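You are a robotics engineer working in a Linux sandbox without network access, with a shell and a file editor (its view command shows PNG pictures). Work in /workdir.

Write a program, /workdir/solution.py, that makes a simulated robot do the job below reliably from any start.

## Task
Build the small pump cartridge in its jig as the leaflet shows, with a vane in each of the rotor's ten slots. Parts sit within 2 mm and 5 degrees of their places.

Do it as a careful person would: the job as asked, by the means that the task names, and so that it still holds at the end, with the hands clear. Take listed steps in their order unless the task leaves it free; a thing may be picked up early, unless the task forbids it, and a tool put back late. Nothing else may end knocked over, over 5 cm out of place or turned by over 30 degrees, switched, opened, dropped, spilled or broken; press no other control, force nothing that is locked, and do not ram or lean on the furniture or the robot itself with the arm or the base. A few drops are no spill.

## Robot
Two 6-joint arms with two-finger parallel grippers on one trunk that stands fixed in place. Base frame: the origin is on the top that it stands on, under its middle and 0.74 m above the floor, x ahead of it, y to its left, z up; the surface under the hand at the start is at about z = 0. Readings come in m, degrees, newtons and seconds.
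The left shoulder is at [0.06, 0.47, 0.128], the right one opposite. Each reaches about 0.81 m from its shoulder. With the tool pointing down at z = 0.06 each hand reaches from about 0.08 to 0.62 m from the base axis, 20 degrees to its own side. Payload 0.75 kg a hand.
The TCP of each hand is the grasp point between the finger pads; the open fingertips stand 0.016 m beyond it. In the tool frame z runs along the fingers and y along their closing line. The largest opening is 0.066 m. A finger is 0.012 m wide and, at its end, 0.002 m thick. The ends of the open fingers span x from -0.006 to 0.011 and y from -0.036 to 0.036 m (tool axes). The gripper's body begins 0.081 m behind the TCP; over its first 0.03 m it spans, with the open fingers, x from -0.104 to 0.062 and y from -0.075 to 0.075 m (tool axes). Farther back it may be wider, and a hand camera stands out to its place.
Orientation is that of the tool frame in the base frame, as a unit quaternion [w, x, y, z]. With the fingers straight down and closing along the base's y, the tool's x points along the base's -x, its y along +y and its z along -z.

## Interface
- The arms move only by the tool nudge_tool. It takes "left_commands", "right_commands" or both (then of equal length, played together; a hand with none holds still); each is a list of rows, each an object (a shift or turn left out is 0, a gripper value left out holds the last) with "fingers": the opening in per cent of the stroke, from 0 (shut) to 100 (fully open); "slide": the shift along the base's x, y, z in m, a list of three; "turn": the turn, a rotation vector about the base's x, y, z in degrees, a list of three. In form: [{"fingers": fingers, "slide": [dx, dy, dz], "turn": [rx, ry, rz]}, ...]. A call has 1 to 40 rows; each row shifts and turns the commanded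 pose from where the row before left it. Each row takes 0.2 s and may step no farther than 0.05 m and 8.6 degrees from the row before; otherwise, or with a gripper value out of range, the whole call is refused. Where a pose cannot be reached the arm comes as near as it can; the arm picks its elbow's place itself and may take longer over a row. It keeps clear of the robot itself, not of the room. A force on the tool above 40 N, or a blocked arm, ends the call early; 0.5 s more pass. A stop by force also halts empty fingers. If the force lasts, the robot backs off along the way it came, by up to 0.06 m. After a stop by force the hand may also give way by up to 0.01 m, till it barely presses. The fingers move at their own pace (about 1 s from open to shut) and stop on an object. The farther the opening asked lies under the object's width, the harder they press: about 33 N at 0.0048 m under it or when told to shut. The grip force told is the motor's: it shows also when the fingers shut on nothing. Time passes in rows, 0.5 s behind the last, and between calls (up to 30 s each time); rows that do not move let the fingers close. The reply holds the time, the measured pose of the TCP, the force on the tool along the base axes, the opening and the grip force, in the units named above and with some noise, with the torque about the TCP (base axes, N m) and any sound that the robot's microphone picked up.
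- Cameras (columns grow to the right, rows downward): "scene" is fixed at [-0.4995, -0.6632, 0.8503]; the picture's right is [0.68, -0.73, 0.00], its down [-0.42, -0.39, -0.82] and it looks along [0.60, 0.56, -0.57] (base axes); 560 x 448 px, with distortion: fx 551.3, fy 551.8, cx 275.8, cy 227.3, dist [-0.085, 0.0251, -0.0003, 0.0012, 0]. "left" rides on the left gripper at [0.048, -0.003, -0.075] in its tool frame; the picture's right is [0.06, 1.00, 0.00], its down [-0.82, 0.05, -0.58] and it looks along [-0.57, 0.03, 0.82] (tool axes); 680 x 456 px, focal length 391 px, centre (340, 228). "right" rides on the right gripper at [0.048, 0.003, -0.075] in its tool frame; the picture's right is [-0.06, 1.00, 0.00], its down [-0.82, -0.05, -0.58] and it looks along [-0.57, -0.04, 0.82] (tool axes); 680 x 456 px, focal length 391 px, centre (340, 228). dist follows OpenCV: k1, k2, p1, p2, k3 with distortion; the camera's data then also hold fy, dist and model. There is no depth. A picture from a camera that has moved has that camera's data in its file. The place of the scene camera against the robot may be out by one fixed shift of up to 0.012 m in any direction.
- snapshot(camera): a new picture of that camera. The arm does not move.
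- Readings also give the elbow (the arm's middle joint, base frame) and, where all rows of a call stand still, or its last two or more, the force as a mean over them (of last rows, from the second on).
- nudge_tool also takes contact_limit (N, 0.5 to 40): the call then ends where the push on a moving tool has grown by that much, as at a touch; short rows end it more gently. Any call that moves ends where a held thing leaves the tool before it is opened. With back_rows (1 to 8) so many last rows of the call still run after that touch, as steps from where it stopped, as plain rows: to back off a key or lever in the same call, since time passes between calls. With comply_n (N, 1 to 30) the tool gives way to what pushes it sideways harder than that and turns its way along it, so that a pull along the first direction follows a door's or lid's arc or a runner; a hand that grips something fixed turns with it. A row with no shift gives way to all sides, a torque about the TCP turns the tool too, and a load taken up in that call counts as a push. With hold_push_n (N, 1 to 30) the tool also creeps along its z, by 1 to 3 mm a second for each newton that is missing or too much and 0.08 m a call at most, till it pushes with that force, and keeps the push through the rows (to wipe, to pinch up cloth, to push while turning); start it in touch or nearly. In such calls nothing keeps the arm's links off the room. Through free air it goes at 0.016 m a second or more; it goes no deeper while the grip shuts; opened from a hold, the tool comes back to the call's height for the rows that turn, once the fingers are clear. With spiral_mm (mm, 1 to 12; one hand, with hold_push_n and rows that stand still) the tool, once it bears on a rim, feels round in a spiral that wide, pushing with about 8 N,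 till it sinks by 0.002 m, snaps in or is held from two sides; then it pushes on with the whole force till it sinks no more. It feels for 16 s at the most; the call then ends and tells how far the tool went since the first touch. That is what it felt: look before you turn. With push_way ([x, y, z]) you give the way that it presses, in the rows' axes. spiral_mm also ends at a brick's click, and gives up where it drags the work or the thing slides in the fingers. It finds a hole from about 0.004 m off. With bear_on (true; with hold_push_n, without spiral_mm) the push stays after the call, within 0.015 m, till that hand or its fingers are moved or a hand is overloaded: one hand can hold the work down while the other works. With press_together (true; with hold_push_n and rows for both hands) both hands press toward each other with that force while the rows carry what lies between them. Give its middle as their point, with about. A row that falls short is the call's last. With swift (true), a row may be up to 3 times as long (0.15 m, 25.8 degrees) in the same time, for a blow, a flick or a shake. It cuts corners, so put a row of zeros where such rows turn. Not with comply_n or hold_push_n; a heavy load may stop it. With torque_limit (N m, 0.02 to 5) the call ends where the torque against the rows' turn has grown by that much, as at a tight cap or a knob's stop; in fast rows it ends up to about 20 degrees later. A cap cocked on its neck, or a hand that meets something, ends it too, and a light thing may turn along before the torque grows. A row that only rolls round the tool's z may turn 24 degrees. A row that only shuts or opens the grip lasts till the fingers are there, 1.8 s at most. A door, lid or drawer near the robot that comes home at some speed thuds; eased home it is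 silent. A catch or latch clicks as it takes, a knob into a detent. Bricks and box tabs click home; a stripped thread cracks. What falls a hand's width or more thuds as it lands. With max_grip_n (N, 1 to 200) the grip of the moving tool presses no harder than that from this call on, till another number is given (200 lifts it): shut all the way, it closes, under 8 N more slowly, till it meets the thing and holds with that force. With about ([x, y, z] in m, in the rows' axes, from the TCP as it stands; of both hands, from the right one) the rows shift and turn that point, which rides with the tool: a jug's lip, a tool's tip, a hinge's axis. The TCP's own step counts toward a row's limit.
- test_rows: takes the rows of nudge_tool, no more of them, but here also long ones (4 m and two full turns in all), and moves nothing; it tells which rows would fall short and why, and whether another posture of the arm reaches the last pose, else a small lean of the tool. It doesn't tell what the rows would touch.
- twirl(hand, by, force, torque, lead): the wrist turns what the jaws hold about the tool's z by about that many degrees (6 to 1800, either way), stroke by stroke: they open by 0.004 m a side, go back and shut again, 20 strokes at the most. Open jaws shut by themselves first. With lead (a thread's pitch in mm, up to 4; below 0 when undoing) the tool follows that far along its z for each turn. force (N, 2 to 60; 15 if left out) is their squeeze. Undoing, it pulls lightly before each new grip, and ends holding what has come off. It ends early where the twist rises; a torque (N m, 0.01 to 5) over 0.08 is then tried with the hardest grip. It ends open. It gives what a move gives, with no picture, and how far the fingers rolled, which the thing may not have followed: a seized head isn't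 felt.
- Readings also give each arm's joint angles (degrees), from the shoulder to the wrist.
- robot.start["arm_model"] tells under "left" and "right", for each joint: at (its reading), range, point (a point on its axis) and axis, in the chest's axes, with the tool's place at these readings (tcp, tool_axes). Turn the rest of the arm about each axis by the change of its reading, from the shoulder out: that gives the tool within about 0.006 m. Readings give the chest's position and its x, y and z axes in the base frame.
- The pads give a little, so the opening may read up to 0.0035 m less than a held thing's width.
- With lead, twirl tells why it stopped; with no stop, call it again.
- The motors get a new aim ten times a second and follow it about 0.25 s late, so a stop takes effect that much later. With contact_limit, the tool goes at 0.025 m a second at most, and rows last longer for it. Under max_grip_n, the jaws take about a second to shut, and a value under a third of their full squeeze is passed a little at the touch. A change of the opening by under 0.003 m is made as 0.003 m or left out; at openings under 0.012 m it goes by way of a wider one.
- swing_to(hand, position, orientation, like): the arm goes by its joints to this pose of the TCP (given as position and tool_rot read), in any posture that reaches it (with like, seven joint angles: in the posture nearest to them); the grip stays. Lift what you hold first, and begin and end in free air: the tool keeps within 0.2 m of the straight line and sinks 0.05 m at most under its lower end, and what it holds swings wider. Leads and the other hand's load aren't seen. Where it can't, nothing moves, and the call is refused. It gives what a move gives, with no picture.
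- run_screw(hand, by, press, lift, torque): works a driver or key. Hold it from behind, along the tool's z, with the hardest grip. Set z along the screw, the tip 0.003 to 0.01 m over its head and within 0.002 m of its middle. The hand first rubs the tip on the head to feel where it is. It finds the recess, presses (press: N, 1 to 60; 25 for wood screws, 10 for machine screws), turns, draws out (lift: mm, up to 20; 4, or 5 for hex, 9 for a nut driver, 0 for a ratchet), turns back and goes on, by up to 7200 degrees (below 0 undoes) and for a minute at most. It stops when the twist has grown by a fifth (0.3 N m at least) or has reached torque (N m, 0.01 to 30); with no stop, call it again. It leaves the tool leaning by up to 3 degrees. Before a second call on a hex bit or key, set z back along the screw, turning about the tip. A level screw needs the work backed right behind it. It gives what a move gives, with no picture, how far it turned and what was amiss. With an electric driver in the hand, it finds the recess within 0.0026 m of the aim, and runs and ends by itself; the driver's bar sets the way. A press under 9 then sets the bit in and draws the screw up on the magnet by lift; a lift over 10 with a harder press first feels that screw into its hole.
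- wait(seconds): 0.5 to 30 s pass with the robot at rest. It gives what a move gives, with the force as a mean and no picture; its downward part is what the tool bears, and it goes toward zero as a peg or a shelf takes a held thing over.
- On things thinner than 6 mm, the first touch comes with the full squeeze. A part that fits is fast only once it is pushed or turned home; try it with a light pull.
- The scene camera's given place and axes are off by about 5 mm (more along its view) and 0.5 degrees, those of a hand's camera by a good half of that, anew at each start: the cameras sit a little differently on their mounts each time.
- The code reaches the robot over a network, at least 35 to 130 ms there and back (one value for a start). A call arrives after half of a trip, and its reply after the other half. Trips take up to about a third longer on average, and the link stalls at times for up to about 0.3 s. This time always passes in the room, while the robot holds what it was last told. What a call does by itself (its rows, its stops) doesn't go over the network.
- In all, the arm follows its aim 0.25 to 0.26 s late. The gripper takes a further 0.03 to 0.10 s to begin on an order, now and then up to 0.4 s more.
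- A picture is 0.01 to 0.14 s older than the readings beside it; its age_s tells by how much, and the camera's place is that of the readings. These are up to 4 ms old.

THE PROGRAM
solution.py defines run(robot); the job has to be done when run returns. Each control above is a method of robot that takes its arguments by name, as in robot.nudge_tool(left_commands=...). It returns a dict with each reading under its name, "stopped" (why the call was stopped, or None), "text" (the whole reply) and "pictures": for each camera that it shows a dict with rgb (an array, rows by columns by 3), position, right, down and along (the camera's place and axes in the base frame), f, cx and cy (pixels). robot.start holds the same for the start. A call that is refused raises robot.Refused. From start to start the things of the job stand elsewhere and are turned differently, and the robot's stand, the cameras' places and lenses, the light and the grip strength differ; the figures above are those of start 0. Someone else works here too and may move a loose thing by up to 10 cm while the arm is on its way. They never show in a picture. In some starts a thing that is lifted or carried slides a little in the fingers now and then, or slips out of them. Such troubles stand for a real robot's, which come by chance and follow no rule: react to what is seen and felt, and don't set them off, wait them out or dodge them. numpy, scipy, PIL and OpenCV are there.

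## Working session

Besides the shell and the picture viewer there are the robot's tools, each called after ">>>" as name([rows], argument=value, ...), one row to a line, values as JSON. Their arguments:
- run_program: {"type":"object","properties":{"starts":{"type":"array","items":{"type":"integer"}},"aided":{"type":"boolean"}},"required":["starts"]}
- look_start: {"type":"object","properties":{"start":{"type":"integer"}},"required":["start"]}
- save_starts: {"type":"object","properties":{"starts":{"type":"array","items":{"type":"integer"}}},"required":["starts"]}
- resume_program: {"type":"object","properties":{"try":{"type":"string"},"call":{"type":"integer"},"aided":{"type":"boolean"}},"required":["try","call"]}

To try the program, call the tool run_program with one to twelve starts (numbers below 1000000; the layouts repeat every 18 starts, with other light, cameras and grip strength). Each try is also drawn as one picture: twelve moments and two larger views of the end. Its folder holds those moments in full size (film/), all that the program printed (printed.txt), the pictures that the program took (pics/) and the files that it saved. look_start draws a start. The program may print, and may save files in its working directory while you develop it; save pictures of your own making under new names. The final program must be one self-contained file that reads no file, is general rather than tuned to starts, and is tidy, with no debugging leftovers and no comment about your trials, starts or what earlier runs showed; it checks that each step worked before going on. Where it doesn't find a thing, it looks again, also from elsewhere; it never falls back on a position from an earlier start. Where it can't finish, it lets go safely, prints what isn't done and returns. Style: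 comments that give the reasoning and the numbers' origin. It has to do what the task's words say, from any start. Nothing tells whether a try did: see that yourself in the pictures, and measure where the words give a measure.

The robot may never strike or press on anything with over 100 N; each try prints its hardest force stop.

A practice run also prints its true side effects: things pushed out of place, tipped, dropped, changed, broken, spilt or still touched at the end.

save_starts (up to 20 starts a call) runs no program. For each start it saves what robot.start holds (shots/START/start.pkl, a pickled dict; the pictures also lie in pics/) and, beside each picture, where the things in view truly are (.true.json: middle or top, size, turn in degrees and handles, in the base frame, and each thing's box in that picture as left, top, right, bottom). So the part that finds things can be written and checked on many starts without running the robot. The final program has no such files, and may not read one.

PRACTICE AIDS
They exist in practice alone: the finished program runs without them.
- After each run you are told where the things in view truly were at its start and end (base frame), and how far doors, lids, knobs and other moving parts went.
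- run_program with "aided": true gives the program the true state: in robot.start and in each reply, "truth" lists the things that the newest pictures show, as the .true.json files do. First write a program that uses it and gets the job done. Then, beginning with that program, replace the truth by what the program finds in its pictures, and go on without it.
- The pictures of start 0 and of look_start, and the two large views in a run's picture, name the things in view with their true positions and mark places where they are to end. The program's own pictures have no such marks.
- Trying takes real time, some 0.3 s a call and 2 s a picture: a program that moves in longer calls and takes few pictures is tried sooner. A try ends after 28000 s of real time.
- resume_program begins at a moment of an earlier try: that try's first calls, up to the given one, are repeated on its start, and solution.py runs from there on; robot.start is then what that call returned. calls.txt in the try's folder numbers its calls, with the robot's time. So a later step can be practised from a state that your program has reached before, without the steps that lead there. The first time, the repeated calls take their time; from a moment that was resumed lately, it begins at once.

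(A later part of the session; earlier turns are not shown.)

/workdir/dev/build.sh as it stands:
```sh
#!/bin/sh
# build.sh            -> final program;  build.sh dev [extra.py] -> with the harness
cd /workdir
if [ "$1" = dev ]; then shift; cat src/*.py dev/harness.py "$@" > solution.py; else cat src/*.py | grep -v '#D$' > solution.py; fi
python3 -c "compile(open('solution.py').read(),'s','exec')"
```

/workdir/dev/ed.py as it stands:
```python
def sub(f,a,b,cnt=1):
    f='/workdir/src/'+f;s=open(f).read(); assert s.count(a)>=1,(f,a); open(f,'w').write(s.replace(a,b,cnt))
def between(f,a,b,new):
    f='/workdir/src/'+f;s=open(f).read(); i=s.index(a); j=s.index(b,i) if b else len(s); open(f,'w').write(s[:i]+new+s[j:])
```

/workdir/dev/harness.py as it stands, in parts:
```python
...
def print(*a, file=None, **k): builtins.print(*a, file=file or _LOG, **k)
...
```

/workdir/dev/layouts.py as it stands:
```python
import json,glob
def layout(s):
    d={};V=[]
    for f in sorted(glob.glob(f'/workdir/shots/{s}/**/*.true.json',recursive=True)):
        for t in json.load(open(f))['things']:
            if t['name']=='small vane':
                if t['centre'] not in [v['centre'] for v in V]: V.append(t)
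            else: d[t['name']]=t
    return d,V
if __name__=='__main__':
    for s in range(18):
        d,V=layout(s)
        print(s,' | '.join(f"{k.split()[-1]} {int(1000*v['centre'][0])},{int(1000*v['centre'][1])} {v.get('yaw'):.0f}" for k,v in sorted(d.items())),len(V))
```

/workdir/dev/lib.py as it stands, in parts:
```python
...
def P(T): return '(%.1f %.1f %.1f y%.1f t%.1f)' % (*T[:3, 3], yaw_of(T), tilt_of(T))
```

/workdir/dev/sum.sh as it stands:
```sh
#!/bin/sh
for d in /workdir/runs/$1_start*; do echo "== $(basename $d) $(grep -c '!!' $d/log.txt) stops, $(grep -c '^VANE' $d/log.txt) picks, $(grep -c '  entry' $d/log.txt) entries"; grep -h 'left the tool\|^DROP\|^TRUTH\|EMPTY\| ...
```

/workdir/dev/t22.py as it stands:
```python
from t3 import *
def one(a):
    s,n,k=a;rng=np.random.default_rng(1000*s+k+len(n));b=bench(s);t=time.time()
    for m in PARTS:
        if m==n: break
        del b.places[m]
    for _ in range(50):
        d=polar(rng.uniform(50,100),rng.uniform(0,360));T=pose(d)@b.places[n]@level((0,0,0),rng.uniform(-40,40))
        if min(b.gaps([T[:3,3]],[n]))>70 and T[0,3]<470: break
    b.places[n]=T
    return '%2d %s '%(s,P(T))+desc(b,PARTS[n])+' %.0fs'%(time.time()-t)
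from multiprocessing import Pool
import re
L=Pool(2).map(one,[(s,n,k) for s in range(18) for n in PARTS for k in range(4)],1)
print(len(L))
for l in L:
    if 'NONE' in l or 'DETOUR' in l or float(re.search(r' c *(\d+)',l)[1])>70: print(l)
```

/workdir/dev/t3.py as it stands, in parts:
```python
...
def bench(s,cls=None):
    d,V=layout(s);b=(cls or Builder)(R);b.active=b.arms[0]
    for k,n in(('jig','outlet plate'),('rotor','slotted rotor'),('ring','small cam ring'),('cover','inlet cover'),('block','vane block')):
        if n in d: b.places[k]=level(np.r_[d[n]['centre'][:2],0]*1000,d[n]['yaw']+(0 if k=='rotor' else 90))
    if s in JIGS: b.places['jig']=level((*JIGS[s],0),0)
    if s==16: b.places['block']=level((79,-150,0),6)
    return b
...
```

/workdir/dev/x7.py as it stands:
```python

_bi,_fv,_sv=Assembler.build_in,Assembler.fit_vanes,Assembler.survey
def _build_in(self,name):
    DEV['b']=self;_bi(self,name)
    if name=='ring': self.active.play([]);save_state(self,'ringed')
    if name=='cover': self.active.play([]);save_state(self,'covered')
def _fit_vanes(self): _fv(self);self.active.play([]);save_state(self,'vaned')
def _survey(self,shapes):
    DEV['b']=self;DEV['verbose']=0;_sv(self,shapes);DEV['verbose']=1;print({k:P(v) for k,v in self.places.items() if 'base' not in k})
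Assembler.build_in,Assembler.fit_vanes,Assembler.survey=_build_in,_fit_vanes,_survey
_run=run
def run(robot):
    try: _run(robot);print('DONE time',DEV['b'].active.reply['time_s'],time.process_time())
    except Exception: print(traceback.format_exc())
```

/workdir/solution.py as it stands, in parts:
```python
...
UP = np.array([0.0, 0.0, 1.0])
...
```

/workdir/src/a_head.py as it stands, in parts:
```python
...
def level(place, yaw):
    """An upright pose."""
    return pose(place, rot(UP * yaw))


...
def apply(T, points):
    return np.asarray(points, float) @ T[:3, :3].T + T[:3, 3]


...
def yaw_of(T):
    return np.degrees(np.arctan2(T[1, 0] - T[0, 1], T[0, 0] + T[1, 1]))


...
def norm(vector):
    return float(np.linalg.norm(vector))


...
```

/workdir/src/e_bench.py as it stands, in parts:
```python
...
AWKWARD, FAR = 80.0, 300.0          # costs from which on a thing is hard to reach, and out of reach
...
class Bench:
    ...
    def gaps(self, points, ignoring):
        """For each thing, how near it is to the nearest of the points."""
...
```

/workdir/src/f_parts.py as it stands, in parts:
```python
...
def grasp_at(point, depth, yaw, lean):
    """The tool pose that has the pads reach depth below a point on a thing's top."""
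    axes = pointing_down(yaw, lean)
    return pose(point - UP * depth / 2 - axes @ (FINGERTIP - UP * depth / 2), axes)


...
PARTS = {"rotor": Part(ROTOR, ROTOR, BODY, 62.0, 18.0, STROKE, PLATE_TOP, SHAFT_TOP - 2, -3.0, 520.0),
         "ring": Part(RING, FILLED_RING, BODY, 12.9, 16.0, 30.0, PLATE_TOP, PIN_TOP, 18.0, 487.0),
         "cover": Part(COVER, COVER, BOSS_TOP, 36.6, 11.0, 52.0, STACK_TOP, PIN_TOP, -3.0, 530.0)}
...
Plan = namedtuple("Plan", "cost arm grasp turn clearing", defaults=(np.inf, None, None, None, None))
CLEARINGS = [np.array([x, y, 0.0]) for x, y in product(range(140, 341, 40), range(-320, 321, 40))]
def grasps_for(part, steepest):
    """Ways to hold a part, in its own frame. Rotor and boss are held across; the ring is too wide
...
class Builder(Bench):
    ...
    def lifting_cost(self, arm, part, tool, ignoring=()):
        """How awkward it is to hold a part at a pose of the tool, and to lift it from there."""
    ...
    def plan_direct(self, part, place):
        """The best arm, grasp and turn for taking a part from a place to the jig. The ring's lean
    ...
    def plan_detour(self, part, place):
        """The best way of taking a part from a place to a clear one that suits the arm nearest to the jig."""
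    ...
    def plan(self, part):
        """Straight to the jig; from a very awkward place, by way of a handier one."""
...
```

```bash
cd /workdir && cat dev/harness.py; cat dev/lib.py; cd dev; sh build.sh dev dev/x7.py; time python3 t3.py
```

```text
# ---- DEV HARNESS (not in the final program)
import pickle, time, traceback
np.set_printoptions(linewidth=200, suppress=True, precision=2)
import builtins
_LOG = open('log.txt', 'a', buffering=1)
def print(*a, file=None, **k): builtins.print(*a, file=file or _LOG, **k)
DEV = dict(n=0, calls=0, verbose=1)
_look = Arm.look
def _dev_look(self):
    v = _look(self); DEV['n'] += 1; v.n = DEV['n']; v.side = self.side
    pickle.dump(dict(jpg=cv2.imencode('.png', v.rgb.astype(np.uint8))[1], f=v.focal, tool=v.tool, mount=self.mount, opening=self.opening, side=self.side,
                     reading=self.reading, angles=self.angles, t=self.reply['time_s']), open('v%03d.pkl' % v.n, 'wb'))
    return v
Arm.look = _dev_look
FITS = []
def P(T): return '(%.1f %.1f %.1f y%.1f t%.1f)' % (*T[:3, 3], yaw_of(T), tilt_of(T))
def PT(T): return '(%.1f %.1f %.1f)' % tuple(T[:3, 3])
_depth = [0]
def _wrap(name):
    orig = getattr(View, name)
    def f(self, shape, *a, **k):
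        _depth[0] += 1
        try: s = orig(self, shape, *a, **k)
        finally: _depth[0] -= 1
        if not _depth[0]:
            n = getattr(self, 'n', 0); others = k.get('others', a[2] if name == 'fit' and len(a) > 2 else a[4] if name == 'find' and len(a) > 4 else ()); FITS.append((n, shape.name, s.pose, s.score, self.outline(shape, s.pose, others)[1].astype(np.float32)))
            pickle.dump(FITS, open('fits.pkl', 'wb'))
            if DEV['verbose']: print(' v%d %s %s %s sc %.2f n%d' % (n, name, shape.name, P(s.pose), s.score, s.seen))
        return s
    setattr(View, name, f)
_wrap('fit'); _wrap('find')
_note = Arm.note
MOVES = []
def _dev_note(self, reply):
    _note(self, reply); DEV['calls'] += 1
    with open('moves.txt', 'a') as f:
        print('%d t%.1f %s %s F%s w%.1f g%.0f %s' % (DEV['calls'], reply['time_s'], self.side[0], PT(self.pose), np.round(self.force), self.opening, reply[self.side + '_grip_force'], DEV.pop('sent', '')), file=f)
    extra = {k: v for k, v in reply.items() if 'sound' in k or 'heard' in k}
    if self.stopped or extra: print(' !! t%.1f' % reply['time_s'], self.side, self.stopped, extra, PT(self.pose))
Arm.note = _dev_note
_play = Arm.play
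def _dev_play(self, twists, opening=None, rest=1):
    options=''
    DEV['sent'] = 'sent %d %s %s %s' % (len(twists), np.round(np.sum(twists, 0), 1) if len(twists) else '', '' if opening is None else 'op%.1f' % opening, options or '')
    return _play(self, twists, opening, rest)
Arm.play = _dev_play
def save_state(b, name):
    d = dict(places=b.places, built={k: v[1] for k, v in b.built.items()}, stock=b.stock, empty=b.empty, active=b.active.side,
             arms=[dict(offsets=a.offsets, mount=a.mount, lead=a.lead, jig=a.jig, mount_known=a.mount_known) for a in b.arms])
    pickle.dump(d, open(name + '.pkl', 'wb')); print('STATE', name, 'time', b.active.reply['time_s'])
def load_state(b, path):
    d = pickle.load(open(path, 'rb')); S = {s.name: s for s in (ROTOR, FILLED_RING, COVER)}
    b.places, b.stock, b.empty = d["places"], d["stock"], d["empty"]; b.built = {k: (S[k], v) for k, v in d['built'].items()}
    for a, s in zip(b.arms, d['arms']):
        a.__dict__.update(s)
        if a.side == d['active']: b.active = a
def fix_start(robot, s):
    st = pickle.load(open('/workdir/shots/%d/start.pkl' % s, 'rb'))
    for k in st: robot.start.setdefault(k, st[k])
    robot.start['pictures'] = st['pictures']
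# ---- injected drops
import random
DROP = dict(rate=None, left=0, rng=random.Random(), tag='')
_play2 = Arm.play
def truth(robot, word):
    for cam in ('scene',):
        for t in robot.snapshot(camera=cam).get('truth', []):
            if word in t['name'] and (word != 'vane' or t['name'] == 'small vane' and (t['tilt'] > 8 or not 0.019 < t['centre'][2] < 0.023 and abs(t['centre'][2] - .049) > .002)):
                print('TRUTH', t['name'], np.array(t['centre']) * 1000, 'yaw', t['yaw'], 'tilt', t['tilt'])
def _drop_play(self, twists, opening=None, rest=1):
    if self.holding and opening is None and DROP['left'] > 0 and len(twists):
        t = DROP['rng'].expovariate(DROP['rate']) / 0.2
        if t < len(twists) + 5:
            n = min(int(t), len(twists)); DROP['left'] -= 1; w = self.opening
            _play2(self, list(twists[:n]), None, 0) if n else None
            print('DROP', DROP['tag'], PT(self.pose), 'jig', PT(self.jig))
            _play2(self, [], max(w + 4, 12.5), 3); p = self.reading
            if w > 11: _play2(self, [np.r_[0, 0, 6, 0, 0, 0]] * 3, None, 1)
            truth(self.robot, DROP['tag'])
            raise Slip('it slipped out of the fingers')
    return _play2(self, twists, opening, rest)
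Arm.play = _drop_play
"""offline helpers: loads the src files into one namespace"""
import sys,glob,pickle,time; sys.path.insert(0,'/workdir/dev')
for _f in sorted(glob.glob('/workdir/src/[a-y]_*.py')): exec(compile(open(_f).read(),_f,'exec'))
from mont import mont
np.set_printoptions(linewidth=200,suppress=True,precision=2)
def rd(r,h):
    w,x,y,z=r[h+'_tool_rot'];return pose(np.array(r[h+'_position'])*1000,Rotation.from_quat([x,y,z,w]).as_matrix())
def nominal(h):
    s=1 if h=='left' else -1
    al=unit(np.array([-.5738,.0345*s,.8183]));ri=np.array([.06*s,.9982,0]);ri=unit(ri-al*(ri@al))
    return pose([47.6,-2.9*s,-75.7],np.array([ri,np.cross(al,ri),al]).T)
def overlay(v,items,s=2,box=None,rot180=True):
    L=[it if isinstance(it,np.ndarray) else (v.outline(it[0],it[1],it[2] if len(it)>2 else ())[1]) for it in items]
    uv=np.vstack(L+[np.zeros((0,2))])
    if box is None and len(uv): lo=np.maximum(uv.min(0)-12,0).astype(int);hi=np.minimum(uv.max(0)+12,[679,455]).astype(int)
    else: box=box or (0,0,680,456);lo,hi=np.array(box[:2]),np.array(box[2:])
    im=cv2.resize(v.rgb[lo[1]:hi[1],lo[0]:hi[0]].astype(np.uint8),None,fx=s,fy=s,interpolation=cv2.INTER_CUBIC).copy()
    for k,u_ in enumerate(L):
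        for u in u_: cv2.circle(im,tuple(np.round(((u-lo+.5)*s-.5)*16).astype(int)),10 if s<3 else 14,[(255,0,0),(0,255,0),(255,255,0),(255,0,255),(0,255,255)][k%5],-1,cv2.LINE_AA,4)
    return im[::-1,::-1].copy() if rot180 else im
SH={s.name:s for s in(JIG,ROTOR,RING,COVER,BLOCK,VANE)}
def view(run,n):
    d=pickle.load(open(f'/workdir/runs/{run}/v{n:03d}.pkl','rb'))
    v=View(dict(rgb=cv2.imdecode(d['jpg'],1),f=d['f'],cx=340,cy=228),d['tool'],d['mount'],d['opening']);v.d=d;return v
def fits(run,n): return [(SH.get(f[1]),*f[2:]) for f in pickle.load(open(f'/workdir/runs/{run}/fits.pkl','rb')) if f[0]==n]
def PT(T): return '(%.1f %.1f %.1f)' % tuple(T[:3, 3])
def P(T): return '(%.1f %.1f %.1f y%.1f t%.1f)' % (*T[:3, 3], yaw_of(T), tilt_of(T))
 0 rotor l c  7 lean  0 el  94  73 | ring l c 24 lean-25 el 123  71 | cover l c 36 lean-18 el  68  85 5.4s
 1 rotor l c 79 lean 18 el 103  90 | ring l c 13 lean  0 el 134  84 | cover l c 32 lean  0 el  81  73 2.9s
 2 rotor l c 30 lean-25 el 122  79 | ring l c 49 lean  0 el 107  89 | cover l c 10 lean  0 el 123  97 3.8s
 3 rotor l c 10 lean  0 el 130 103 | ring l c 11 lean  0 el 118  94 | cover l c 13 lean  0 el  96 103 2.2s
 4 rotor r c 56 lean 18 el  69  74 | ring l c 19 lean 10 el 116  75 | cover l c 34 lean 18 el  96  75 8.1s
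 5 rotor l c 29 lean-32 el 128  72 | ring l c 10 lean  0 el 121  88 | cover l c 10 lean  0 el 116  97 2.8s
 6 rotor l c  7 lean  0 el  97  72 | ring l c  9 lean  0 el 130  84 | cover l c 50 lean 18 el  91  90 2.3s
 7 rotor l c 10 lean  0 el 124  97 | ring l c 15 lean  0 el 112  92 | cover l c 27 lean 18 el  71  83 3.7s
 8 rotor l c  7 lean  0 el  95  73 | ring l c 11 lean  0 el 141  82 | cover l c 43 lean 18 el 101  88 2.2s
 9 rotor l c 34 lean-10 el  88  90 | ring l c 13 lean  0 el 118  90 | cover l c 19 lean-18 el 118  96 3.2s
10 rotor r c 11 lean  0 el  72  79 | ring l c 99 lean-32 el 131  70 | cover l c 26 lean 18 el  86  66 18.0s
11 rotor l c 10 lean  0 el 134  97 | ring l c 13 lean  0 el 127  88 | cover l c 45 lean 18 el  85  85 2.4s
12 rotor l c 11 lean  0 el 118  97 | ring l c 26 lean-25 el 125  76 | cover l c 26 lean-10 el  68  94 5.2s
13 rotor l c 32 lean-32 el 109  72 | ring l c 11 lean  0 el 122  84 | cover l c 79 lean-10 el  97  74 3.6s
14 rotor l c 12 lean  0 el  88  92 | ring l c 11 lean  0 el 119 101 | cover l c 38 lean-32 el 123  63 3.2s
15 rotor l c 26 lean-18 el  89  70 | ring l c 11 lean  0 el 117  84 | cover l c 46 lean 18 el 109  88 3.5s
16 rotor l c 20 lean-18 el  76  72 | ring l c 21 lean-18 el 111  76 | cover l c 16 lean-18 el  88  69 5.7s
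17 rotor l c  8 lean  0 el 128  73 | ring l c 15 lean-18 el  94  74 | cover l c 15 lean  0 el  91  73 1.8s
real	0m45.110s
user	1m18.977s
sys	0m0.319s
```

```bash
cd /workdir/dev && cat > t23.py <<'E'
from t3 import *
b=bench(10);del b.places['rotor'];p=PARTS['ring'];place=b.places['ring'];print(P(place),{k:P(v) for k,v in b.places.items()})
d=b.plan_direct(p,place);print(d.cost,d.arm.side)
t=b.plan_detour(p,place);print(t.cost,t.arm.side,P(t.clearing),b.lifting_cost(t.arm,p,place@t.grasp),b.lifting_cost(t.arm,p,t.clearing@t.grasp));o=b.plan_direct(p,t.clearing);print(o.cost,o.arm.side)
for arm in b.arms:
    print(arm.side)
    for pt in CLEARINGS:
        if min(b.gaps([pt],['ring']))>95:
            ow=min(b.lifting_cost(arm,p,grasp_at(pt+UP*p.top,0,yaw,-20)) for yaw in range(0,360,60))
            lc=min(b.lifting_cost(t.arm,p,level(pt,yaw_of(place)+turn)@t.grasp) for turn in (0,-30,30,-60,60))
            if ow<300 and lc<300: print(pt,round(ow),round(lc))
E
python3 t23.py
```

```text
(65.0 143.0 0.0 y10.0 t0.0) {'left base': '(59.8 470.0 0.0 y0.0 t0.0)', 'right base': '(59.8 -470.0 0.0 y0.0 t0.0)', 'mast': '(0.0 0.0 0.0 y0.0 t0.0)', 'ring': '(65.0 143.0 0.0 y10.0 t0.0)', 'cover': '(348.0 115.0 0.0 y115.0 t0.0)', 'block': '(108.0 -229.0 0.0 y-20.0 t0.0)', 'jig': '(220.0 -50.0 0.0 y0.0 t0.0)'}
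99.1185146101691 left
170.58209300124852 left (180.0 120.0 0.0 y-20.0 t0.0) 6.90568241848802 3.497492058065726
37.805194746308025 left
left
[140.  80.   0.] 10 3
[140. 120.   0.] 11 4
[140. 160.   0.] 12 4
[140. 200.   0.] 12 5
[140. 240.   0.] 13 5
[140. 280.   0.] 13 6
[140. 320.   0.] 14 6
[180. 120.   0.] 11 3
[180. 160.   0.] 11 4
[180. 200.   0.] 9 4
[180. 240.   0.] 9 5
[180. 280.   0.] 10 5
[180. 320.   0.] 10 6
[220. 200.   0.] 8 4
[220. 240.   0.] 8 5
[220. 280.   0.] 9 5
[220. 320.   0.] 9 6
[260. 240.   0.] 8 7
[260. 280.   0.] 8 7
[260. 320.   0.] 8 8
[300. 280.   0.] 7 9
[300. 320.   0.] 8 9
[340. 280.   0.] 7 8
[340. 320.   0.] 8 8
right
```

```bash
cd /workdir/dev && cat > e.py <<'E'
from ed import *
between('f_parts.py','    def plan_detour(','    def plan(self','''    def plan_detour(self, part, place):
        """The best way of taking a part from a place to a clear one, from which an arm can bring it to the jig."""
        def effort(arm, point, ignoring=()):
            return min(self.lifting_cost(arm, part, grasp_at(point + UP * part.top, 0, yaw, -20), ignoring)
                       for yaw in range(0, 360, 45))
        cost, arm, grasp = min(((cost + self.lifting_cost(arm, part, place @ grasp), arm, grasp)
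                                for arm in self.arms if norm(place[:2, 3] - arm.chain.shoulder[:2]) < 750
                                for grasp, cost in grasps_for(part, 62)), key=lambda way: way[0], default=Plan()[:3])
        builders = [(effort(other, apply(self.places["jig"], UP * part.seat), ["jig"]), other) for other in self.arms]
        best = Plan()
        for point in CLEARINGS:
            # 95 mm keep the part clear of the jig's foot and the block's corners too.
            if cost < np.inf and min(self.gaps([point], [part.shape.name])) > 95:
                onward = min((at_jig + effort(other, point) for at_jig, other in builders if at_jig < FAR), default=FAR)
                for turn in (0, -30, 30, -60, 60):
                    clearing = level(point + UP * place[2, 3], yaw_of(place) + turn)
                    total = cost + (self.lifting_cost(arm, part, clearing @ grasp) + onward) / 5
                    if total < best.cost:
                        best = Plan(total, arm, grasp, None, clearing)
        return best

''')
E
python3 e.py; python3 t3.py | grep -n 'DETOUR\|NONE\|c *[0-9][0-9][0-9]'; time python3 t22.py
```

```text
11:10 rotor r c 11 lean  0 el  72  79 | ring DETOUR l c45 lean-32 to (220.0 200.0 0.0 y-50.0 t0.0) > ring l c 36 lean-32 el 111  86 | cover l c 26 lean 18 el  86  66 26.3s
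216
 0 (25.1 116.1 0.0 y-96.9 t0.0) ring DETOUR l c40 lean-48 to (220.0 280.0 0.0 y-156.9 t0.0) > ring l c 10 lean  0 el 130  84 10s
 0 (458.5 41.6 0.0 y122.6 t0.0) cover l c 96 lean 40 el  82  76 9s
 0 (454.9 -1.9 0.0 y134.1 t0.0) cover DETOUR r c103 lean55 to (340.0 -240.0 0.0 y74.1 t0.0) > cover r c 32 lean 25 el 104  74 14s
 0 (456.1 41.7 0.0 y97.5 t0.0) cover l c 94 lean 40 el  80  96 9s
 2 (-22.4 186.7 0.0 y116.4 t0.0) rotor DETOUR l c59 lean-48 to (140.0 240.0 0.0 y176.4 t0.0) > rotor l c 12 lean  0 el 125  97 7s
 2 (-24.2 144.1 0.0 y76.2 t0.0) rotor DETOUR l c70 lean55 to (140.0 280.0 0.0 y46.2 t0.0) > rotor l c 10 lean  0 el 131  97 6s
 2 (-24.4 187.8 0.0 y69.3 t0.0) rotor DETOUR l c63 lean-48 to (140.0 280.0 0.0 y129.3 t0.0) > rotor l c 10 lean  0 el 131  97 7s
 4 (443.8 -152.9 0.0 y-155.6 t0.0) rotor r c 74 lean 18 el  79  74 2s
 4 (442.5 -137.1 0.0 y-108.6 t0.0) rotor r c 73 lean 18 el  79  75 2s
 5 (-20.2 186.0 0.0 y-166.4 t0.0) rotor DETOUR l c56 lean-48 to (140.0 320.0 0.0 y-136.4 t0.0) > rotor l c 10 lean  0 el 136  97 6s
 5 (-48.1 228.2 0.0 y-147.5 t0.0) rotor DETOUR l c75 lean62 to (140.0 320.0 0.0 y-147.5 t0.0) > rotor l c 11 lean  0 el 136  97 5s
 6 (460.5 116.6 0.0 y-106.7 t0.0) cover l c 76 lean 18 el  68  92 1s
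 6 (451.2 249.3 0.0 y-64.9 t0.0) cover l c 74 lean 18 el  96  84 1s
 6 (464.5 240.5 0.0 y-86.1 t0.0) cover l c 82 lean 18 el  91  90 6s
 7 (433.4 29.1 0.0 y-109.5 t0.0) cover l c 71 lean 40 el  80  70 2s
 8 (455.6 266.4 0.0 y-39.2 t0.0) cover l c 77 lean 18 el  96  80 1s
 8 (449.6 192.7 0.0 y-41.6 t0.0) cover l c 71 lean 18 el  86  80 1s
 9 (452.8 162.2 0.0 y94.8 t0.0) rotor l c 71 lean 18 el  79 106 1s
10 (35.5 230.1 0.0 y6.8 t0.0) ring DETOUR l c46 lean-32 to (220.0 200.0 0.0 y-53.2 t0.0) > ring l c 36 lean-32 el 110  86 20s
10 (36.4 196.4 0.0 y48.1 t0.0) ring l c 76 lean-32 el 113  91 3s
10 (-18.3 168.1 0.0 y-12.2 t0.0) ring DETOUR l c71 lean-48 to (180.0 240.0 0.0 y-42.2 t0.0) > ring l c 37 lean-32 el 125  86 16s
11 (465.5 220.3 0.0 y-111.2 t0.0) cover l c 82 lean 18 el  89  83 4s
11 (441.0 50.1 0.0 y-124.1 t0.0) cover l c 74 lean 32 el  76  72 3s
12 (455.7 57.6 0.0 y18.9 t0.0) cover l c 87 lean 40 el  80 127 7s
13 (453.4 249.9 0.0 y-19.0 t0.0) cover l c 74 lean-10 el  90  70 1s
13 (459.4 231.9 0.0 y-58.5 t0.0) cover l c 78 lean 18 el  91  84 1s
14 (-13.1 181.3 0.0 y-122.1 t0.0) cover l c 75 lean 48 el 122 133 2s
15 (452.4 245.1 0.0 y-106.7 t0.0) cover l c 72 lean 18 el  95  92 1s
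real	3m7.617s
user	5m56.527s
sys	0m1.116s
```

```bash
cd /workdir && sh dev/build.sh dev dev/x7.py
```

```text
(no output)
```

>>> run_program(starts=[95,100,102,110,115,99])

```text
start 95: the program ran to its end; ended at 1086 s after 619 calls; force stops 0; side effects: none; picture: runs/039_start95/film.png
truly, at the start (base frame, m): slotted rotor middle [0.04, 0.198, 0.017], turned -147.0 degrees; small cam ring middle [0.302, 0.461, 0.017], turned -63.0 degrees; inlet cover middle [0.293, 0.291, 0.014], turned 155.0 degrees; small vane middle [0.205, -0.033, 0.021], turned 23.0 degrees; small vane middle [0.216, -0.06, 0.021], turned 23.0 degrees; small vane middle [0.228, -0.088, 0.021], turned 23.0 degrees; small vane middle [0.24, -0.116, 0.021], turned 23.0 degrees; small vane middle [0.251, -0.143, 0.021], turned 23.0 degrees; small vane middle [0.24, -0.018, 0.021], turned 23.0 degrees; small vane middle [0.251, -0.045, 0.021], turned 23.0 degrees; small vane middle [0.263, -0.073, 0.021], turned 23.0 degrees; small vane middle [0.275, -0.101, 0.021], turned 23.0 degrees; small vane middle [0.286, -0.128, 0.021], turned 23.0 degrees; outlet plate middle [0.27, 0.15, 0.041], turned -90.0 degrees; vane block middle [0.245, -0.08, 0.008], turned -67.0 degrees; leaflet middle [0.535, 0.079, 0.133], turned -71.0 degrees
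truly, at the end (base frame, m): small cam ring middle [0.27, 0.149, 0.049], turned -89.0 degrees; inlet cover middle [0.27, 0.15, 0.08], turned 90.0 degrees; outlet plate middle [0.27, 0.15, 0.041], turned -89.0 degrees; vane block middle [0.244, -0.085, 0.008], turned -67.0 degrees; box of nitrile gloves middle [0.62, -0.38, 0.033], turned -98.0 degrees; leaflet middle [0.535, 0.079, 0.133], turned -71.0 degrees

start 100: the program ran to its end; ended at 1177 s after 678 calls; force stops 0; side effects: none; picture: runs/039_start100/film.png
truly, at the start (base frame, m): slotted rotor middle [0.317, -0.075, 0.017], turned -81.0 degrees; small cam ring middle [0.065, 0.143, 0.017], turned -80.0 degrees; inlet cover middle [0.348, 0.116, 0.014], turned 25.0 degrees; small vane middle [0.11, -0.166, 0.021], turned -20.0 degrees; small vane middle [0.1, -0.194, 0.021], turned -20.0 degrees; small vane middle [0.09, -0.222, 0.021], turned -20.0 degrees; small vane middle [0.08, -0.251, 0.021], turned -20.0 degrees; small vane middle [0.07, -0.279, 0.021], turned -20.0 degrees; small vane middle [0.146, -0.179, 0.021], turned -20.0 degrees; small vane middle [0.136, -0.207, 0.021], turned -20.0 degrees; small vane middle [0.126, -0.235, 0.021], turned -20.0 degrees; small vane middle [0.116, -0.263, 0.021], turned -20.0 degrees; small vane middle [0.106, -0.292, 0.021], turned -20.0 degrees; lid middle [0.57, 0.51, 0.153], turned -80.0 degrees; penetrating oil can middle [0.57, 0.51, 0.081], turned -80.0 degrees; leaflet middle [0.515, -0.228, 0.133], turned -85.0 degrees
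truly, at the end (base frame, m): small cam ring middle [0.22, -0.05, 0.049], turned -91.0 degrees; inlet cover middle [0.22, -0.05, 0.08], turned -92.0 degrees; vane block middle [0.107, -0.231, 0.008], turned -110.0 degrees; lid middle [0.57, 0.51, 0.153], turned -80.0 degrees; leaflet middle [0.515, -0.228, 0.133], turned -85.0 degrees; penetrating oil can middle [0.57, 0.51, 0.081], turned -80.0 degrees; outlet plate middle [0.22, -0.05, 0.041], turned -92.0 degrees; box of nitrile gloves middle [0.57, -0.58, 0.033], turned -98.0 degrees

start 102: the program ran to its end; ended at 732 s after 375 calls; force stops 0; side effects: none; picture: runs/039_start102/film.png
truly, at the start (base frame, m): slotted rotor middle [0.263, 0.272, 0.017], turned 156.0 degrees; small cam ring middle [0.093, 0.148, 0.017], turned 167.0 degrees; inlet cover middle [0.387, 0.082, 0.014], turned -99.0 degrees; small vane middle [0.257, -0.024, 0.021], turned -31.0 degrees; small vane middle [0.241, -0.05, 0.021], turned -31.0 degrees; small vane middle [0.226, -0.076, 0.021], turned -31.0 degrees; small vane middle [0.21, -0.101, 0.021], turned -31.0 degrees; small vane middle [0.194, -0.127, 0.021], turned -31.0 degrees; small vane middle [0.289, -0.044, 0.021], turned -31.0 degrees; small vane middle [0.274, -0.07, 0.021], turned -31.0 degrees; small vane middle [0.258, -0.095, 0.021], turned -31.0 degrees; small vane middle [0.242, -0.121, 0.021], turned -31.0 degrees; small vane middle [0.227, -0.147, 0.021], turned -31.0 degrees; vane block middle [0.242, -0.086, 0.008], turned -121.0 degrees; outlet plate middle [0.27, 0.15, 0.041], turned -90.0 degrees; leaflet middle [0.584, 0.142, 0.133], turned -84.0 degrees
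truly, at the end (base frame, m): slotted rotor middle [0.27, 0.15, 0.049], turned 135.0 degrees; small cam ring middle [0.286, 0.137, 0.077], turned -84.0 degrees; inlet cover middle [0.387, 0.082, 0.014], turned -99.0 degrees; small vane middle [0.257, -0.024, 0.021], turned -31.0 degrees; small vane middle [0.241, -0.05, 0.021], turned -31.0 degrees; small vane middle [0.226, -0.076, 0.021], turned -31.0 degrees; small vane middle [0.21, -0.101, 0.021], turned -31.0 degrees; small vane middle [0.194, -0.127, 0.021], turned -31.0 degrees; small vane middle [0.289, -0.044, 0.021], turned -31.0 degrees; small vane middle [0.274, -0.07, 0.021], turned -31.0 degrees; small vane middle [0.258, -0.095, 0.021], turned -31.0 degrees; small vane middle [0.242, -0.121, 0.021], turned -31.0 degrees; small vane middle [0.227, -0.147, 0.021], turned -31.0 degrees; outlet plate middle [0.27, 0.15, 0.041], turned -42.0 degrees; vane block middle [0.242, -0.086, 0.008], turned -121.0 degrees; box of nitrile gloves middle [0.62, -0.38, 0.033], turned -98.0 degrees

start 110: the program ran to its end; ended at 1059 s after 630 calls; force stops 0; side effects: none; picture: runs/039_start110/film.png
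truly, at the start (base frame, m): slotted rotor middle [0.063, 0.178, 0.017], turned 92.0 degrees; small cam ring middle [0.438, 0.478, 0.017], turned 107.0 degrees; inlet cover middle [0.279, 0.34, 0.014], turned -89.0 degrees; small vane middle [0.29, 0.046, 0.021], turned -1.0 degrees; small vane middle [0.289, 0.016, 0.021], turned -1.0 degrees; small vane middle [0.289, -0.014, 0.021], turned -1.0 degrees; small vane middle [0.288, -0.044, 0.021], turned -1.0 degrees; small vane middle [0.287, -0.074, 0.021], turned -1.0 degrees; small vane middle [0.328, 0.045, 0.021], turned -1.0 degrees; small vane middle [0.327, 0.015, 0.021], turned -1.0 degrees; small vane middle [0.327, -0.015, 0.021], turned -1.0 degrees; small vane middle [0.326, -0.045, 0.021], turned -1.0 degrees; small vane middle [0.325, -0.075, 0.021], turned -1.0 degrees; vane block middle [0.308, -0.015, 0.008], turned -91.0 degrees; outlet plate middle [0.27, 0.15, 0.041], turned -90.0 degrees; leaflet middle [0.525, 0.127, 0.133], turned -105.0 degrees
truly, at the end (base frame, m): small cam ring middle [0.27, 0.15, 0.049], turned 90.0 degrees; inlet cover middle [0.27, 0.15, 0.08], turned -90.0 degrees; outlet plate middle [0.27, 0.15, 0.041], turned -90.0 degrees; leaflet middle [0.525, 0.127, 0.133], turned -105.0 degrees; box of nitrile gloves middle [0.62, -0.38, 0.033], turned -98.0 degrees

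start 115: the program ran to its end; ended at 912 s after 566 calls; force stops 0; side effects: none; picture: runs/039_start115/film.png
truly, at the start (base frame, m): slotted rotor middle [0.146, 0.233, 0.017], turned 161.0 degrees; small cam ring middle [0.365, 0.338, 0.017], turned 65.0 degrees; inlet cover middle [0.388, 0.067, 0.014], turned 162.0 degrees; small vane middle [0.147, 0.102, 0.021], turned -25.0 degrees; small vane middle [0.135, 0.075, 0.021], turned -25.0 degrees; small vane middle [0.122, 0.047, 0.021], turned -25.0 degrees; small vane middle [0.11, 0.02, 0.021], turned -25.0 degrees; small vane middle [0.097, -0.007, 0.021], turned -25.0 degrees; small vane middle [0.182, 0.086, 0.021], turned -25.0 degrees; small vane middle [0.17, 0.059, 0.021], turned -25.0 degrees; small vane middle [0.157, 0.032, 0.021], turned -25.0 degrees; small vane middle [0.144, 0.004, 0.021], turned -25.0 degrees; small vane middle [0.132, -0.023, 0.021], turned -25.0 degrees; box of nitrile gloves middle [0.62, -0.38, 0.033], turned -98.0 degrees; outlet plate middle [0.27, 0.15, 0.041], turned -90.0 degrees; leaflet middle [0.56, 0.144, 0.133], turned -90.0 degrees
truly, at the end (base frame, m): small cam ring middle [0.27, 0.15, 0.049], turned 90.0 degrees; inlet cover middle [0.27, 0.15, 0.08], turned -90.0 degrees; outlet plate middle [0.27, 0.15, 0.041], turned -90.0 degrees; leaflet middle [0.56, 0.144, 0.133], turned -90.0 degrees; box of nitrile gloves middle [0.62, -0.38, 0.033], turned -98.0 degrees; vane block middle [0.141, 0.044, 0.008], turned -116.0 degrees

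start 99: the program ran to its end; ended at 1325 s after 791 calls; force stops 0; side effects: none; picture: runs/039_start99/film.png
truly, at the start (base frame, m): slotted rotor middle [0.401, 0.178, 0.017], turned 77.0 degrees; small cam ring middle [0.341, 0.398, 0.017], turned -104.0 degrees; inlet cover middle [0.102, 0.22, 0.014], turned -139.0 degrees; small vane middle [0.217, -0.042, 0.021], turned 21.0 degrees; small vane middle [0.228, -0.07, 0.021], turned 21.0 degrees; small vane middle [0.239, -0.098, 0.021], turned 21.0 degrees; small vane middle [0.25, -0.126, 0.021], turned 21.0 degrees; small vane middle [0.261, -0.154, 0.021], turned 21.0 degrees; small vane middle [0.252, -0.028, 0.021], turned 21.0 degrees; small vane middle [0.263, -0.056, 0.021], turned 21.0 degrees; small vane middle [0.274, -0.084, 0.021], turned 21.0 degrees; small vane middle [0.285, -0.112, 0.021], turned 21.0 degrees; small vane middle [0.296, -0.14, 0.021], turned 21.0 degrees; outlet plate middle [0.27, 0.15, 0.041], turned -90.0 degrees; vane block middle [0.257, -0.091, 0.008], turned -69.0 degrees; leaflet middle [0.599, 0.046, 0.133], turned -88.0 degrees
truly, at the end (base frame, m): small cam ring middle [0.27, 0.15, 0.049], turned -90.0 degrees; inlet cover middle [0.27, 0.15, 0.08], turned -90.0 degrees; outlet plate middle [0.27, 0.15, 0.041], turned -90.0 degrees; vane block middle [0.255, -0.079, 0.008], turned -67.0 degrees; box of nitrile gloves middle [0.62, -0.38, 0.033], turned -98.0 degrees
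```

```bash
cd /workdir; sh dev/sum.sh 039; grep -v '^ v[0-9]* f' runs/039_start102/log.txt | cut -c1-170 | head -150
```

```text
== 039_start100 0 stops, 10 picks, 17 entries
 1 EMPTY 10
 1 STATION right (-90, 1, array([21.3 , 20.91, 20.46, 19.97, 19.45, 20.49, 20.02, 19.51, 19.02, 18.55]))
 1 EMPTY 0
 1 SQUARE 1.4
 1 The pump cartridge is built.
 1 DONE time 1175.1 115.95956573
== 039_start102 7 stops, 0 picks, 3 entries
 1  !! t183.8 left stopped in row 5 (left hand): the held thing left the tool; the commanded pose is now the measured one {} (284.6 133.7 165.5)
 1 The ring: it slipped out of the fingers.
 1  !! t221.8 left stopped in row 10 (left hand): the held thing left the tool; the commanded pose is now the measured one {} (263.6 181.6 153.4)
 1 The ring: it slipped out of the fingers.
 1  !! t312.1 left stopped in row 4 (left hand): the held thing left the tool; the commanded pose is now the measured one {} (258.8 155.8 173.1)
 1 The ring: it slipped out of the fingers.
 1  !! t348.3 left stopped in row 10 (left hand): the held thing left the tool; the commanded pose is now the measured one {} (242.8 129.9 152.1)
 1 The ring: it slipped out of the fingers.
 1  !! t412.6 left stopped in row 10 (left hand): the held thing left the tool; the commanded pose is now the measured one {} (260.4 125.1 150.9)
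 1 The ring: it slipped out of the fingers.
 1  !! t488.3 left stopped in row 10 (left hand): the held thing left the tool; the commanded pose is now the measured one {} (258.5 126.8 152.8)
 1 The ring: it slipped out of the fingers.
 1  !! t562.5 left stopped in row 4 (left hand): the held thing left the tool; the commanded pose is now the measured one {} (253.0 113.8 171.5)
 1 The ring: it slipped out of the fingers.
 1 Not done: the cam ring, the vanes, the cover, setting the plate square, as the ring could not be built in.
 1 DONE time 729.7 133.488969526
== 039_start110 0 stops, 10 picks, 16 entries
 1 EMPTY 10
 1 STATION left (90, -1, array([   inf,  41.16,  29.44,  24.76,  20.25, 103.85,  36.58,  28.33,  27.42,  24.66]))
 1 EMPTY 2
 1 STATION left (90, -1, array([122.46,  40.34,  28.58,  23.92,  20.37,  91.17,  34.18,  28.69,  27.66,  23.68]))
 1 EMPTY 0
 1 SQUARE 1.0
 1 The pump cartridge is built.
 1 DONE time 1056.9 59.24363082
== 039_start115 0 stops, 10 picks, 14 entries
 1 The rotor: the fingers shut to 0.0 mm instead of 62.0 mm.
 1 EMPTY 10
 1 STATION right (-100, 1, array([23.14, 23.71, 24.35, 27.22, 40.11, 23.46, 24.03, 24.67, 27.36, 75.22]))
 1 EMPTY 0
 1 SQUARE 0.2
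 1 The pump cartridge is built.
 1 DONE time 909.8 45.137512409
== 039_start95 1 stops, 10 picks, 15 entries
 1 EMPTY 10
 1 STATION right (-110, 1, array([46.66, 46.05, 45.53, 45.12, 50.14, 44.27, 45.79, 48.61, 61.27, 93.44]))
 1 EMPTY 1
 1 STATION right (-110, 1, array([46.72, 46.13, 45.63, 45.22, 47.15, 44.08, 45.91, 46.93, 58.01, 79.7 ]))
 1 EMPTY 0
 1 SQUARE 0.1
 1 The pump cartridge is built.
 1 DONE time 1084.2 55.929460087
== 039_start99 4 stops, 11 picks, 19 entries
 1 EMPTY 10
 1 STATION right (-110, 1, array([ 30.89,  31.22,  31.74,  32.42,  40.27,  32.11,  32.72,  37.78,  58.61, 100.25]))
 1 The vanes: it has come out of its slot.
 1 EMPTY 5
 1 STATION right (-110, 1, array([29.27, 28.93, 29.94, 31.15, 42.8 , 30.54, 31.23, 39.1 , 65.24,   inf]))
 1 EMPTY 1
 1 STATION left (60, -1, array([  inf,   inf,   inf, 45.72, 35.28,   inf,   inf,   inf, 49.69, 35.44]))
 1 EMPTY 1
 1 STATION left (90, -1, array([  inf,   inf,   inf, 29.16, 17.83,   inf,   inf,   inf, 33.77, 18.  ]))
 1 EMPTY 0
 1 SQUARE 1.2
 1 The pump cartridge is built.
 1 DONE time 1323.1 85.261014971
{'mast': '(0.0 0.0 0.0 y0.0 t0.0)', 'jig': '(274.8 138.1 2.3 y1.4 t0.0)', 'cover': '(394.3 73.6 5.3 y-7.3 t0.0)', 'block': '(253.1 -98.8 2.9 y-30.3 t0.0)', 'rotor': '(274
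PLAN rotor 6.113715003595713 left 306.0 None lean 7.016709298534876e-15
at grasp [-0.15  0.26  1.22  0.02  0.04  0.29]
held [-0.2   0.35  0.11  0.25  0.85  0.47]
held [-0.11  0.07  0.05  0.37  0.27 -0.2 ]
  entry [-0.35  0.74 -0.74  0.05  0.28  0.19]
  feel [0. 0.] [-0.52 -0.24 -5.41  0.2  -0.25  0.11] [-0.1  0.  -1.9]
  feel [0. 0.] [  0.29   0.29 -12.12   0.4   -0.39   0.02] [-3.2  3.5 -2.2]
  sink 29.8 29.8 (257.0 149.4 92.8) [-3.2  3.5 -2.2]
  sink 15.7 15.8 (257.1 149.2 78.6) [-2.6  4.6  1.2]
  sink 2.4 1.8 (257.3 149.1 65.3) [-2.5  4.9  0.8]
  sink 2.2 -0.5 (257.3 149.2 65.1) [-4.6  5.2  9.6]
  sink 1.5 -2.7 (257.0 149.1 64.5) [-4.7  5.1 14.3]
  sink 1.3 -4.2 (257.0 149.1 64.2) [-5.1  6.3 16.9]
  sink 1.0 -5.5 (257.1 149.1 63.9) [-5.1  8.2 19.5]
SEATED rotor (-0.1 -0.2 32.7 y-20.3 t0.7) 0.7562709212321039
PLAN ring 24.7380266079197 left 0 None lean 25.000000000000004
at grasp [-0.25  0.37  0.09  0.07  0.12  0.54]
held [-2.62  0.52 -0.47 -0.26  2.95  4.16]
held [-0.04  0.15 -0.06  0.06  0.08  0.03]
  entry [-0.22  0.18 -0.48  0.14  0.07 -0.36]
  feel [0. 0.] [ 0.45  0.27 -4.89 -0.12 -0.32  0.78] [ 1.8 -3.1 -1.6]
  feel [0. 0.] [ 0.59 -0.26 -6.58 -0.31 -0.5   0.69] [ 3.4 -6.   5.9]
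  sink 18.4 18.4 (241.5 111.1 103.7) [ 3.4 -6.   5.9]
  sink 14.5 4.4 (241.4 109.4 99.8) [ 2.9 -3.5 17.9]
  sink 12.5 0.5 (241.5 109.0 97.9) [ 2.7 -3.6 22.2]
  sink 11.2 -1.5 (241.3 108.6 96.5) [ 2.4 -4.2 21.1]
  sink 10.8 -2.8 (241.3 108.5 96.1) [ 1.7 -3.9 22.8]
 !! t183.8 left stopped in row 5 (left hand): the held thing left the tool; the commanded pose is now the measured one {} (284.6 133.7 165.5)
The ring: it slipped out of the fingers.
askew (259.5 142.6 71.5 y1.3 t5.8) 0.7050870291985112 228
PLAN ring 12.352656687969358 left 0 None lean 7.016709298534876e-15
at grasp [ 0.76  0.72  0.73 -0.37  0.16 -0.11]
 !! t221.8 left stopped in row 10 (left hand): the held thing left the tool; the commanded pose is now the measured one {} (263.6 181.6 153.4)
The ring: it slipped out of the fingers.
SEATED ring (-0.1 2.4 69.9 y4.1 t4.6) 0.6210841614573258
  sink 45.4 45.4 (257.7 191.4 125.9) [ 5.1 -6.4  0.1]
  sink 36.9 31.4 (257.4 191.9 117.3) [ 1.7 -1.4  9. ]
  sink 34.8 22.9 (257.1 193.5 115.3) [-2.1  5.5 19.3]
  sink 33.9 20.8 (257.0 193.8 114.4) [-3.6  7.3 22.4]
SEATED ring (-0.4 2.5 69.4 y4.6 t6.4) 0.6652301170150468
  sink 45.9 45.9 (268.1 114.8 126.4) [ 4.4 -6.2  1.5]
  sink 39.9 31.9 (268.6 112.3 120.4) [ 1.3 -3.1  6.3]
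  sink 37.7 25.9 (268.7 110.7 118.2) [ 2.3 -5.2 11.4]
  sink 37.1 23.7 (268.7 110.3 117.6) [ 1.5 -5.8 15.4]
SEATED ring (-0.0 2.9 69.5 y5.0 t4.8) 0.5729788046902557
askew (259.9 151.5 71.7 y3.1 t6.3) 0.766529340671216 302
PLAN ring 12.02778166063826 left 0 None lean 7.016709298534876e-15
at grasp [-1.12  0.52 -0.86  0.11  0.22 -0.27]
 !! t312.1 left stopped in row 4 (left hand): the held thing left the tool; the commanded pose is now the measured one {} (258.8 155.8 173.1)
The ring: it slipped out of the fingers.
askew (257.9 162.6 69.7 y-4.3 t7.1) 0.6831069917664558 243
PLAN ring 17.66085348718816 left 0 None lean 7.016709298534876e-15
at grasp [-0.07  0.48  1.14  0.17  0.18 -0.09]
 !! t348.3 left stopped in row 10 (left hand): the held thing left the tool; the commanded pose is now the measured one {} (242.8 129.9 152.1)
The ring: it slipped out of the fingers.
askew (256.5 162.2 70.4 y1.6 t6.3) 0.7415241496316654 285
PLAN ring 15.995951217929212 left 0 None lean 7.016709298534876e-15
at grasp [ 1.4  -0.04  1.45 -0.06 -0.06  0.06]
 !! t412.6 left stopped in row 10 (left hand): the held thing left the tool; the commanded pose is now the measured one {} (260.4 125.1 150.9)
The ring: it slipped out of the fingers.
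askew (256.5 161.6 69.8 y0.1 t7.8) 0.7332152068026951 287
PLAN ring 14.058808475388888 left 0 None lean 7.016709298534876e-15
at grasp [ 0.89  0.84 -0.74  0.29 -0.15  0.73]
 !! t488.3 left stopped in row 10 (left hand): the held thing left the tool; the commanded pose is now the measured one {} (258.5 126.8 152.8)
The ring: it slipped out of the fingers.
askew (256.6 162.8 70.0 y1.4 t7.4) 0.6819821841459207 293
PLAN ring 12.005834993900432 left 360 None lean 7.016709298534876e-15
at grasp [ 0.11  1.28  1.38  0.18 -0.01 -0.12]
held [ -8.49  -4.16 -11.24  -9.41  12.81   4.12]
 !! t562.5 left stopped in row 4 (left hand): the held thing left the tool; the commanded pose is now the measured one {} (253.0 113.8 171.5)
The ring: it slipped out of the fingers.
askew (261.1 146.7 32.5 y-56.8 t28.6) 0.29420544860538356 278
askew (258.7 136.3 34.9 y48.2 t27.3) 0.3626555849359008 289
askew (255.7 139.6 32.2 y14.1 t29.7) 0.277580439483589 280
{'mast': '(0.0 0.0 0.0 y0.0 t0.0)', 'jig': '(261.6 145.6 2.1 y-0.1 t0.0)', 'cover': '(394.3 73.6 5.3 y-7.3 t0.0)', 'block': '(253.1 -98.8 2.9 y-30.3 t0.0)', 'ring': '(180
PLAN ring 10.80074389501873 left 0 None lean 7.016709298534876e-15
at grasp [-0.1  -0.64  0.88 -0.05  0.05  0.21]
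held [ 0.36 -2.6  -4.02 -5.45  0.47 -0.51]
held [ 0.13  0.05  0.03  0.02 -0.2   0.92]
  entry [-0.69  1.54  0.71  0.37  0.06  0.33]
  feel [0. 0.] [ 0.48 -1.24 -3.6  -0.21  0.07 -0.23] [ 2.  -0.9  0.2]
  feel [0. 0.] [ 1.88 -2.31 -6.76 -1.74 -0.66 -0.01] [ 3.4 -6.4  9.8]
  sink 19.5 19.5 (270.7 107.1 105.2) [ 3.4 -6.4  9.8]
  sink 14.5 5.5 (271.8 105.1 100.2) [ 1.  -3.6 14.7]
  sink 11.1 0.5 (272.6 104.2 96.8) [ 3.5 -4.3 15.6]
  sink 8.6 -2.9 (273.4 103.3 94.4) [ 3.6 -4.8 18.1]
  sink 6.8 -5.4 (273.8 103.0 92.5) [ 3.4 -4.  17.6]
  sink 5.8 -7.2 (274.2 103.0 91.5) [ 3.4 -4.7 18. ]
  sink 3.6 -8.2 (274.8 102.0 89.4) [ 4.1 -5.2 15.5]
  sink 3.0 -10.4 (274.9 101.9 88.8) [ 5.5 -7.1 17.9]
Not done: the cam ring, the vanes, the cover, setting the plate square, as the ring could not be built in.
DONE time 729.7 133.488969526
```

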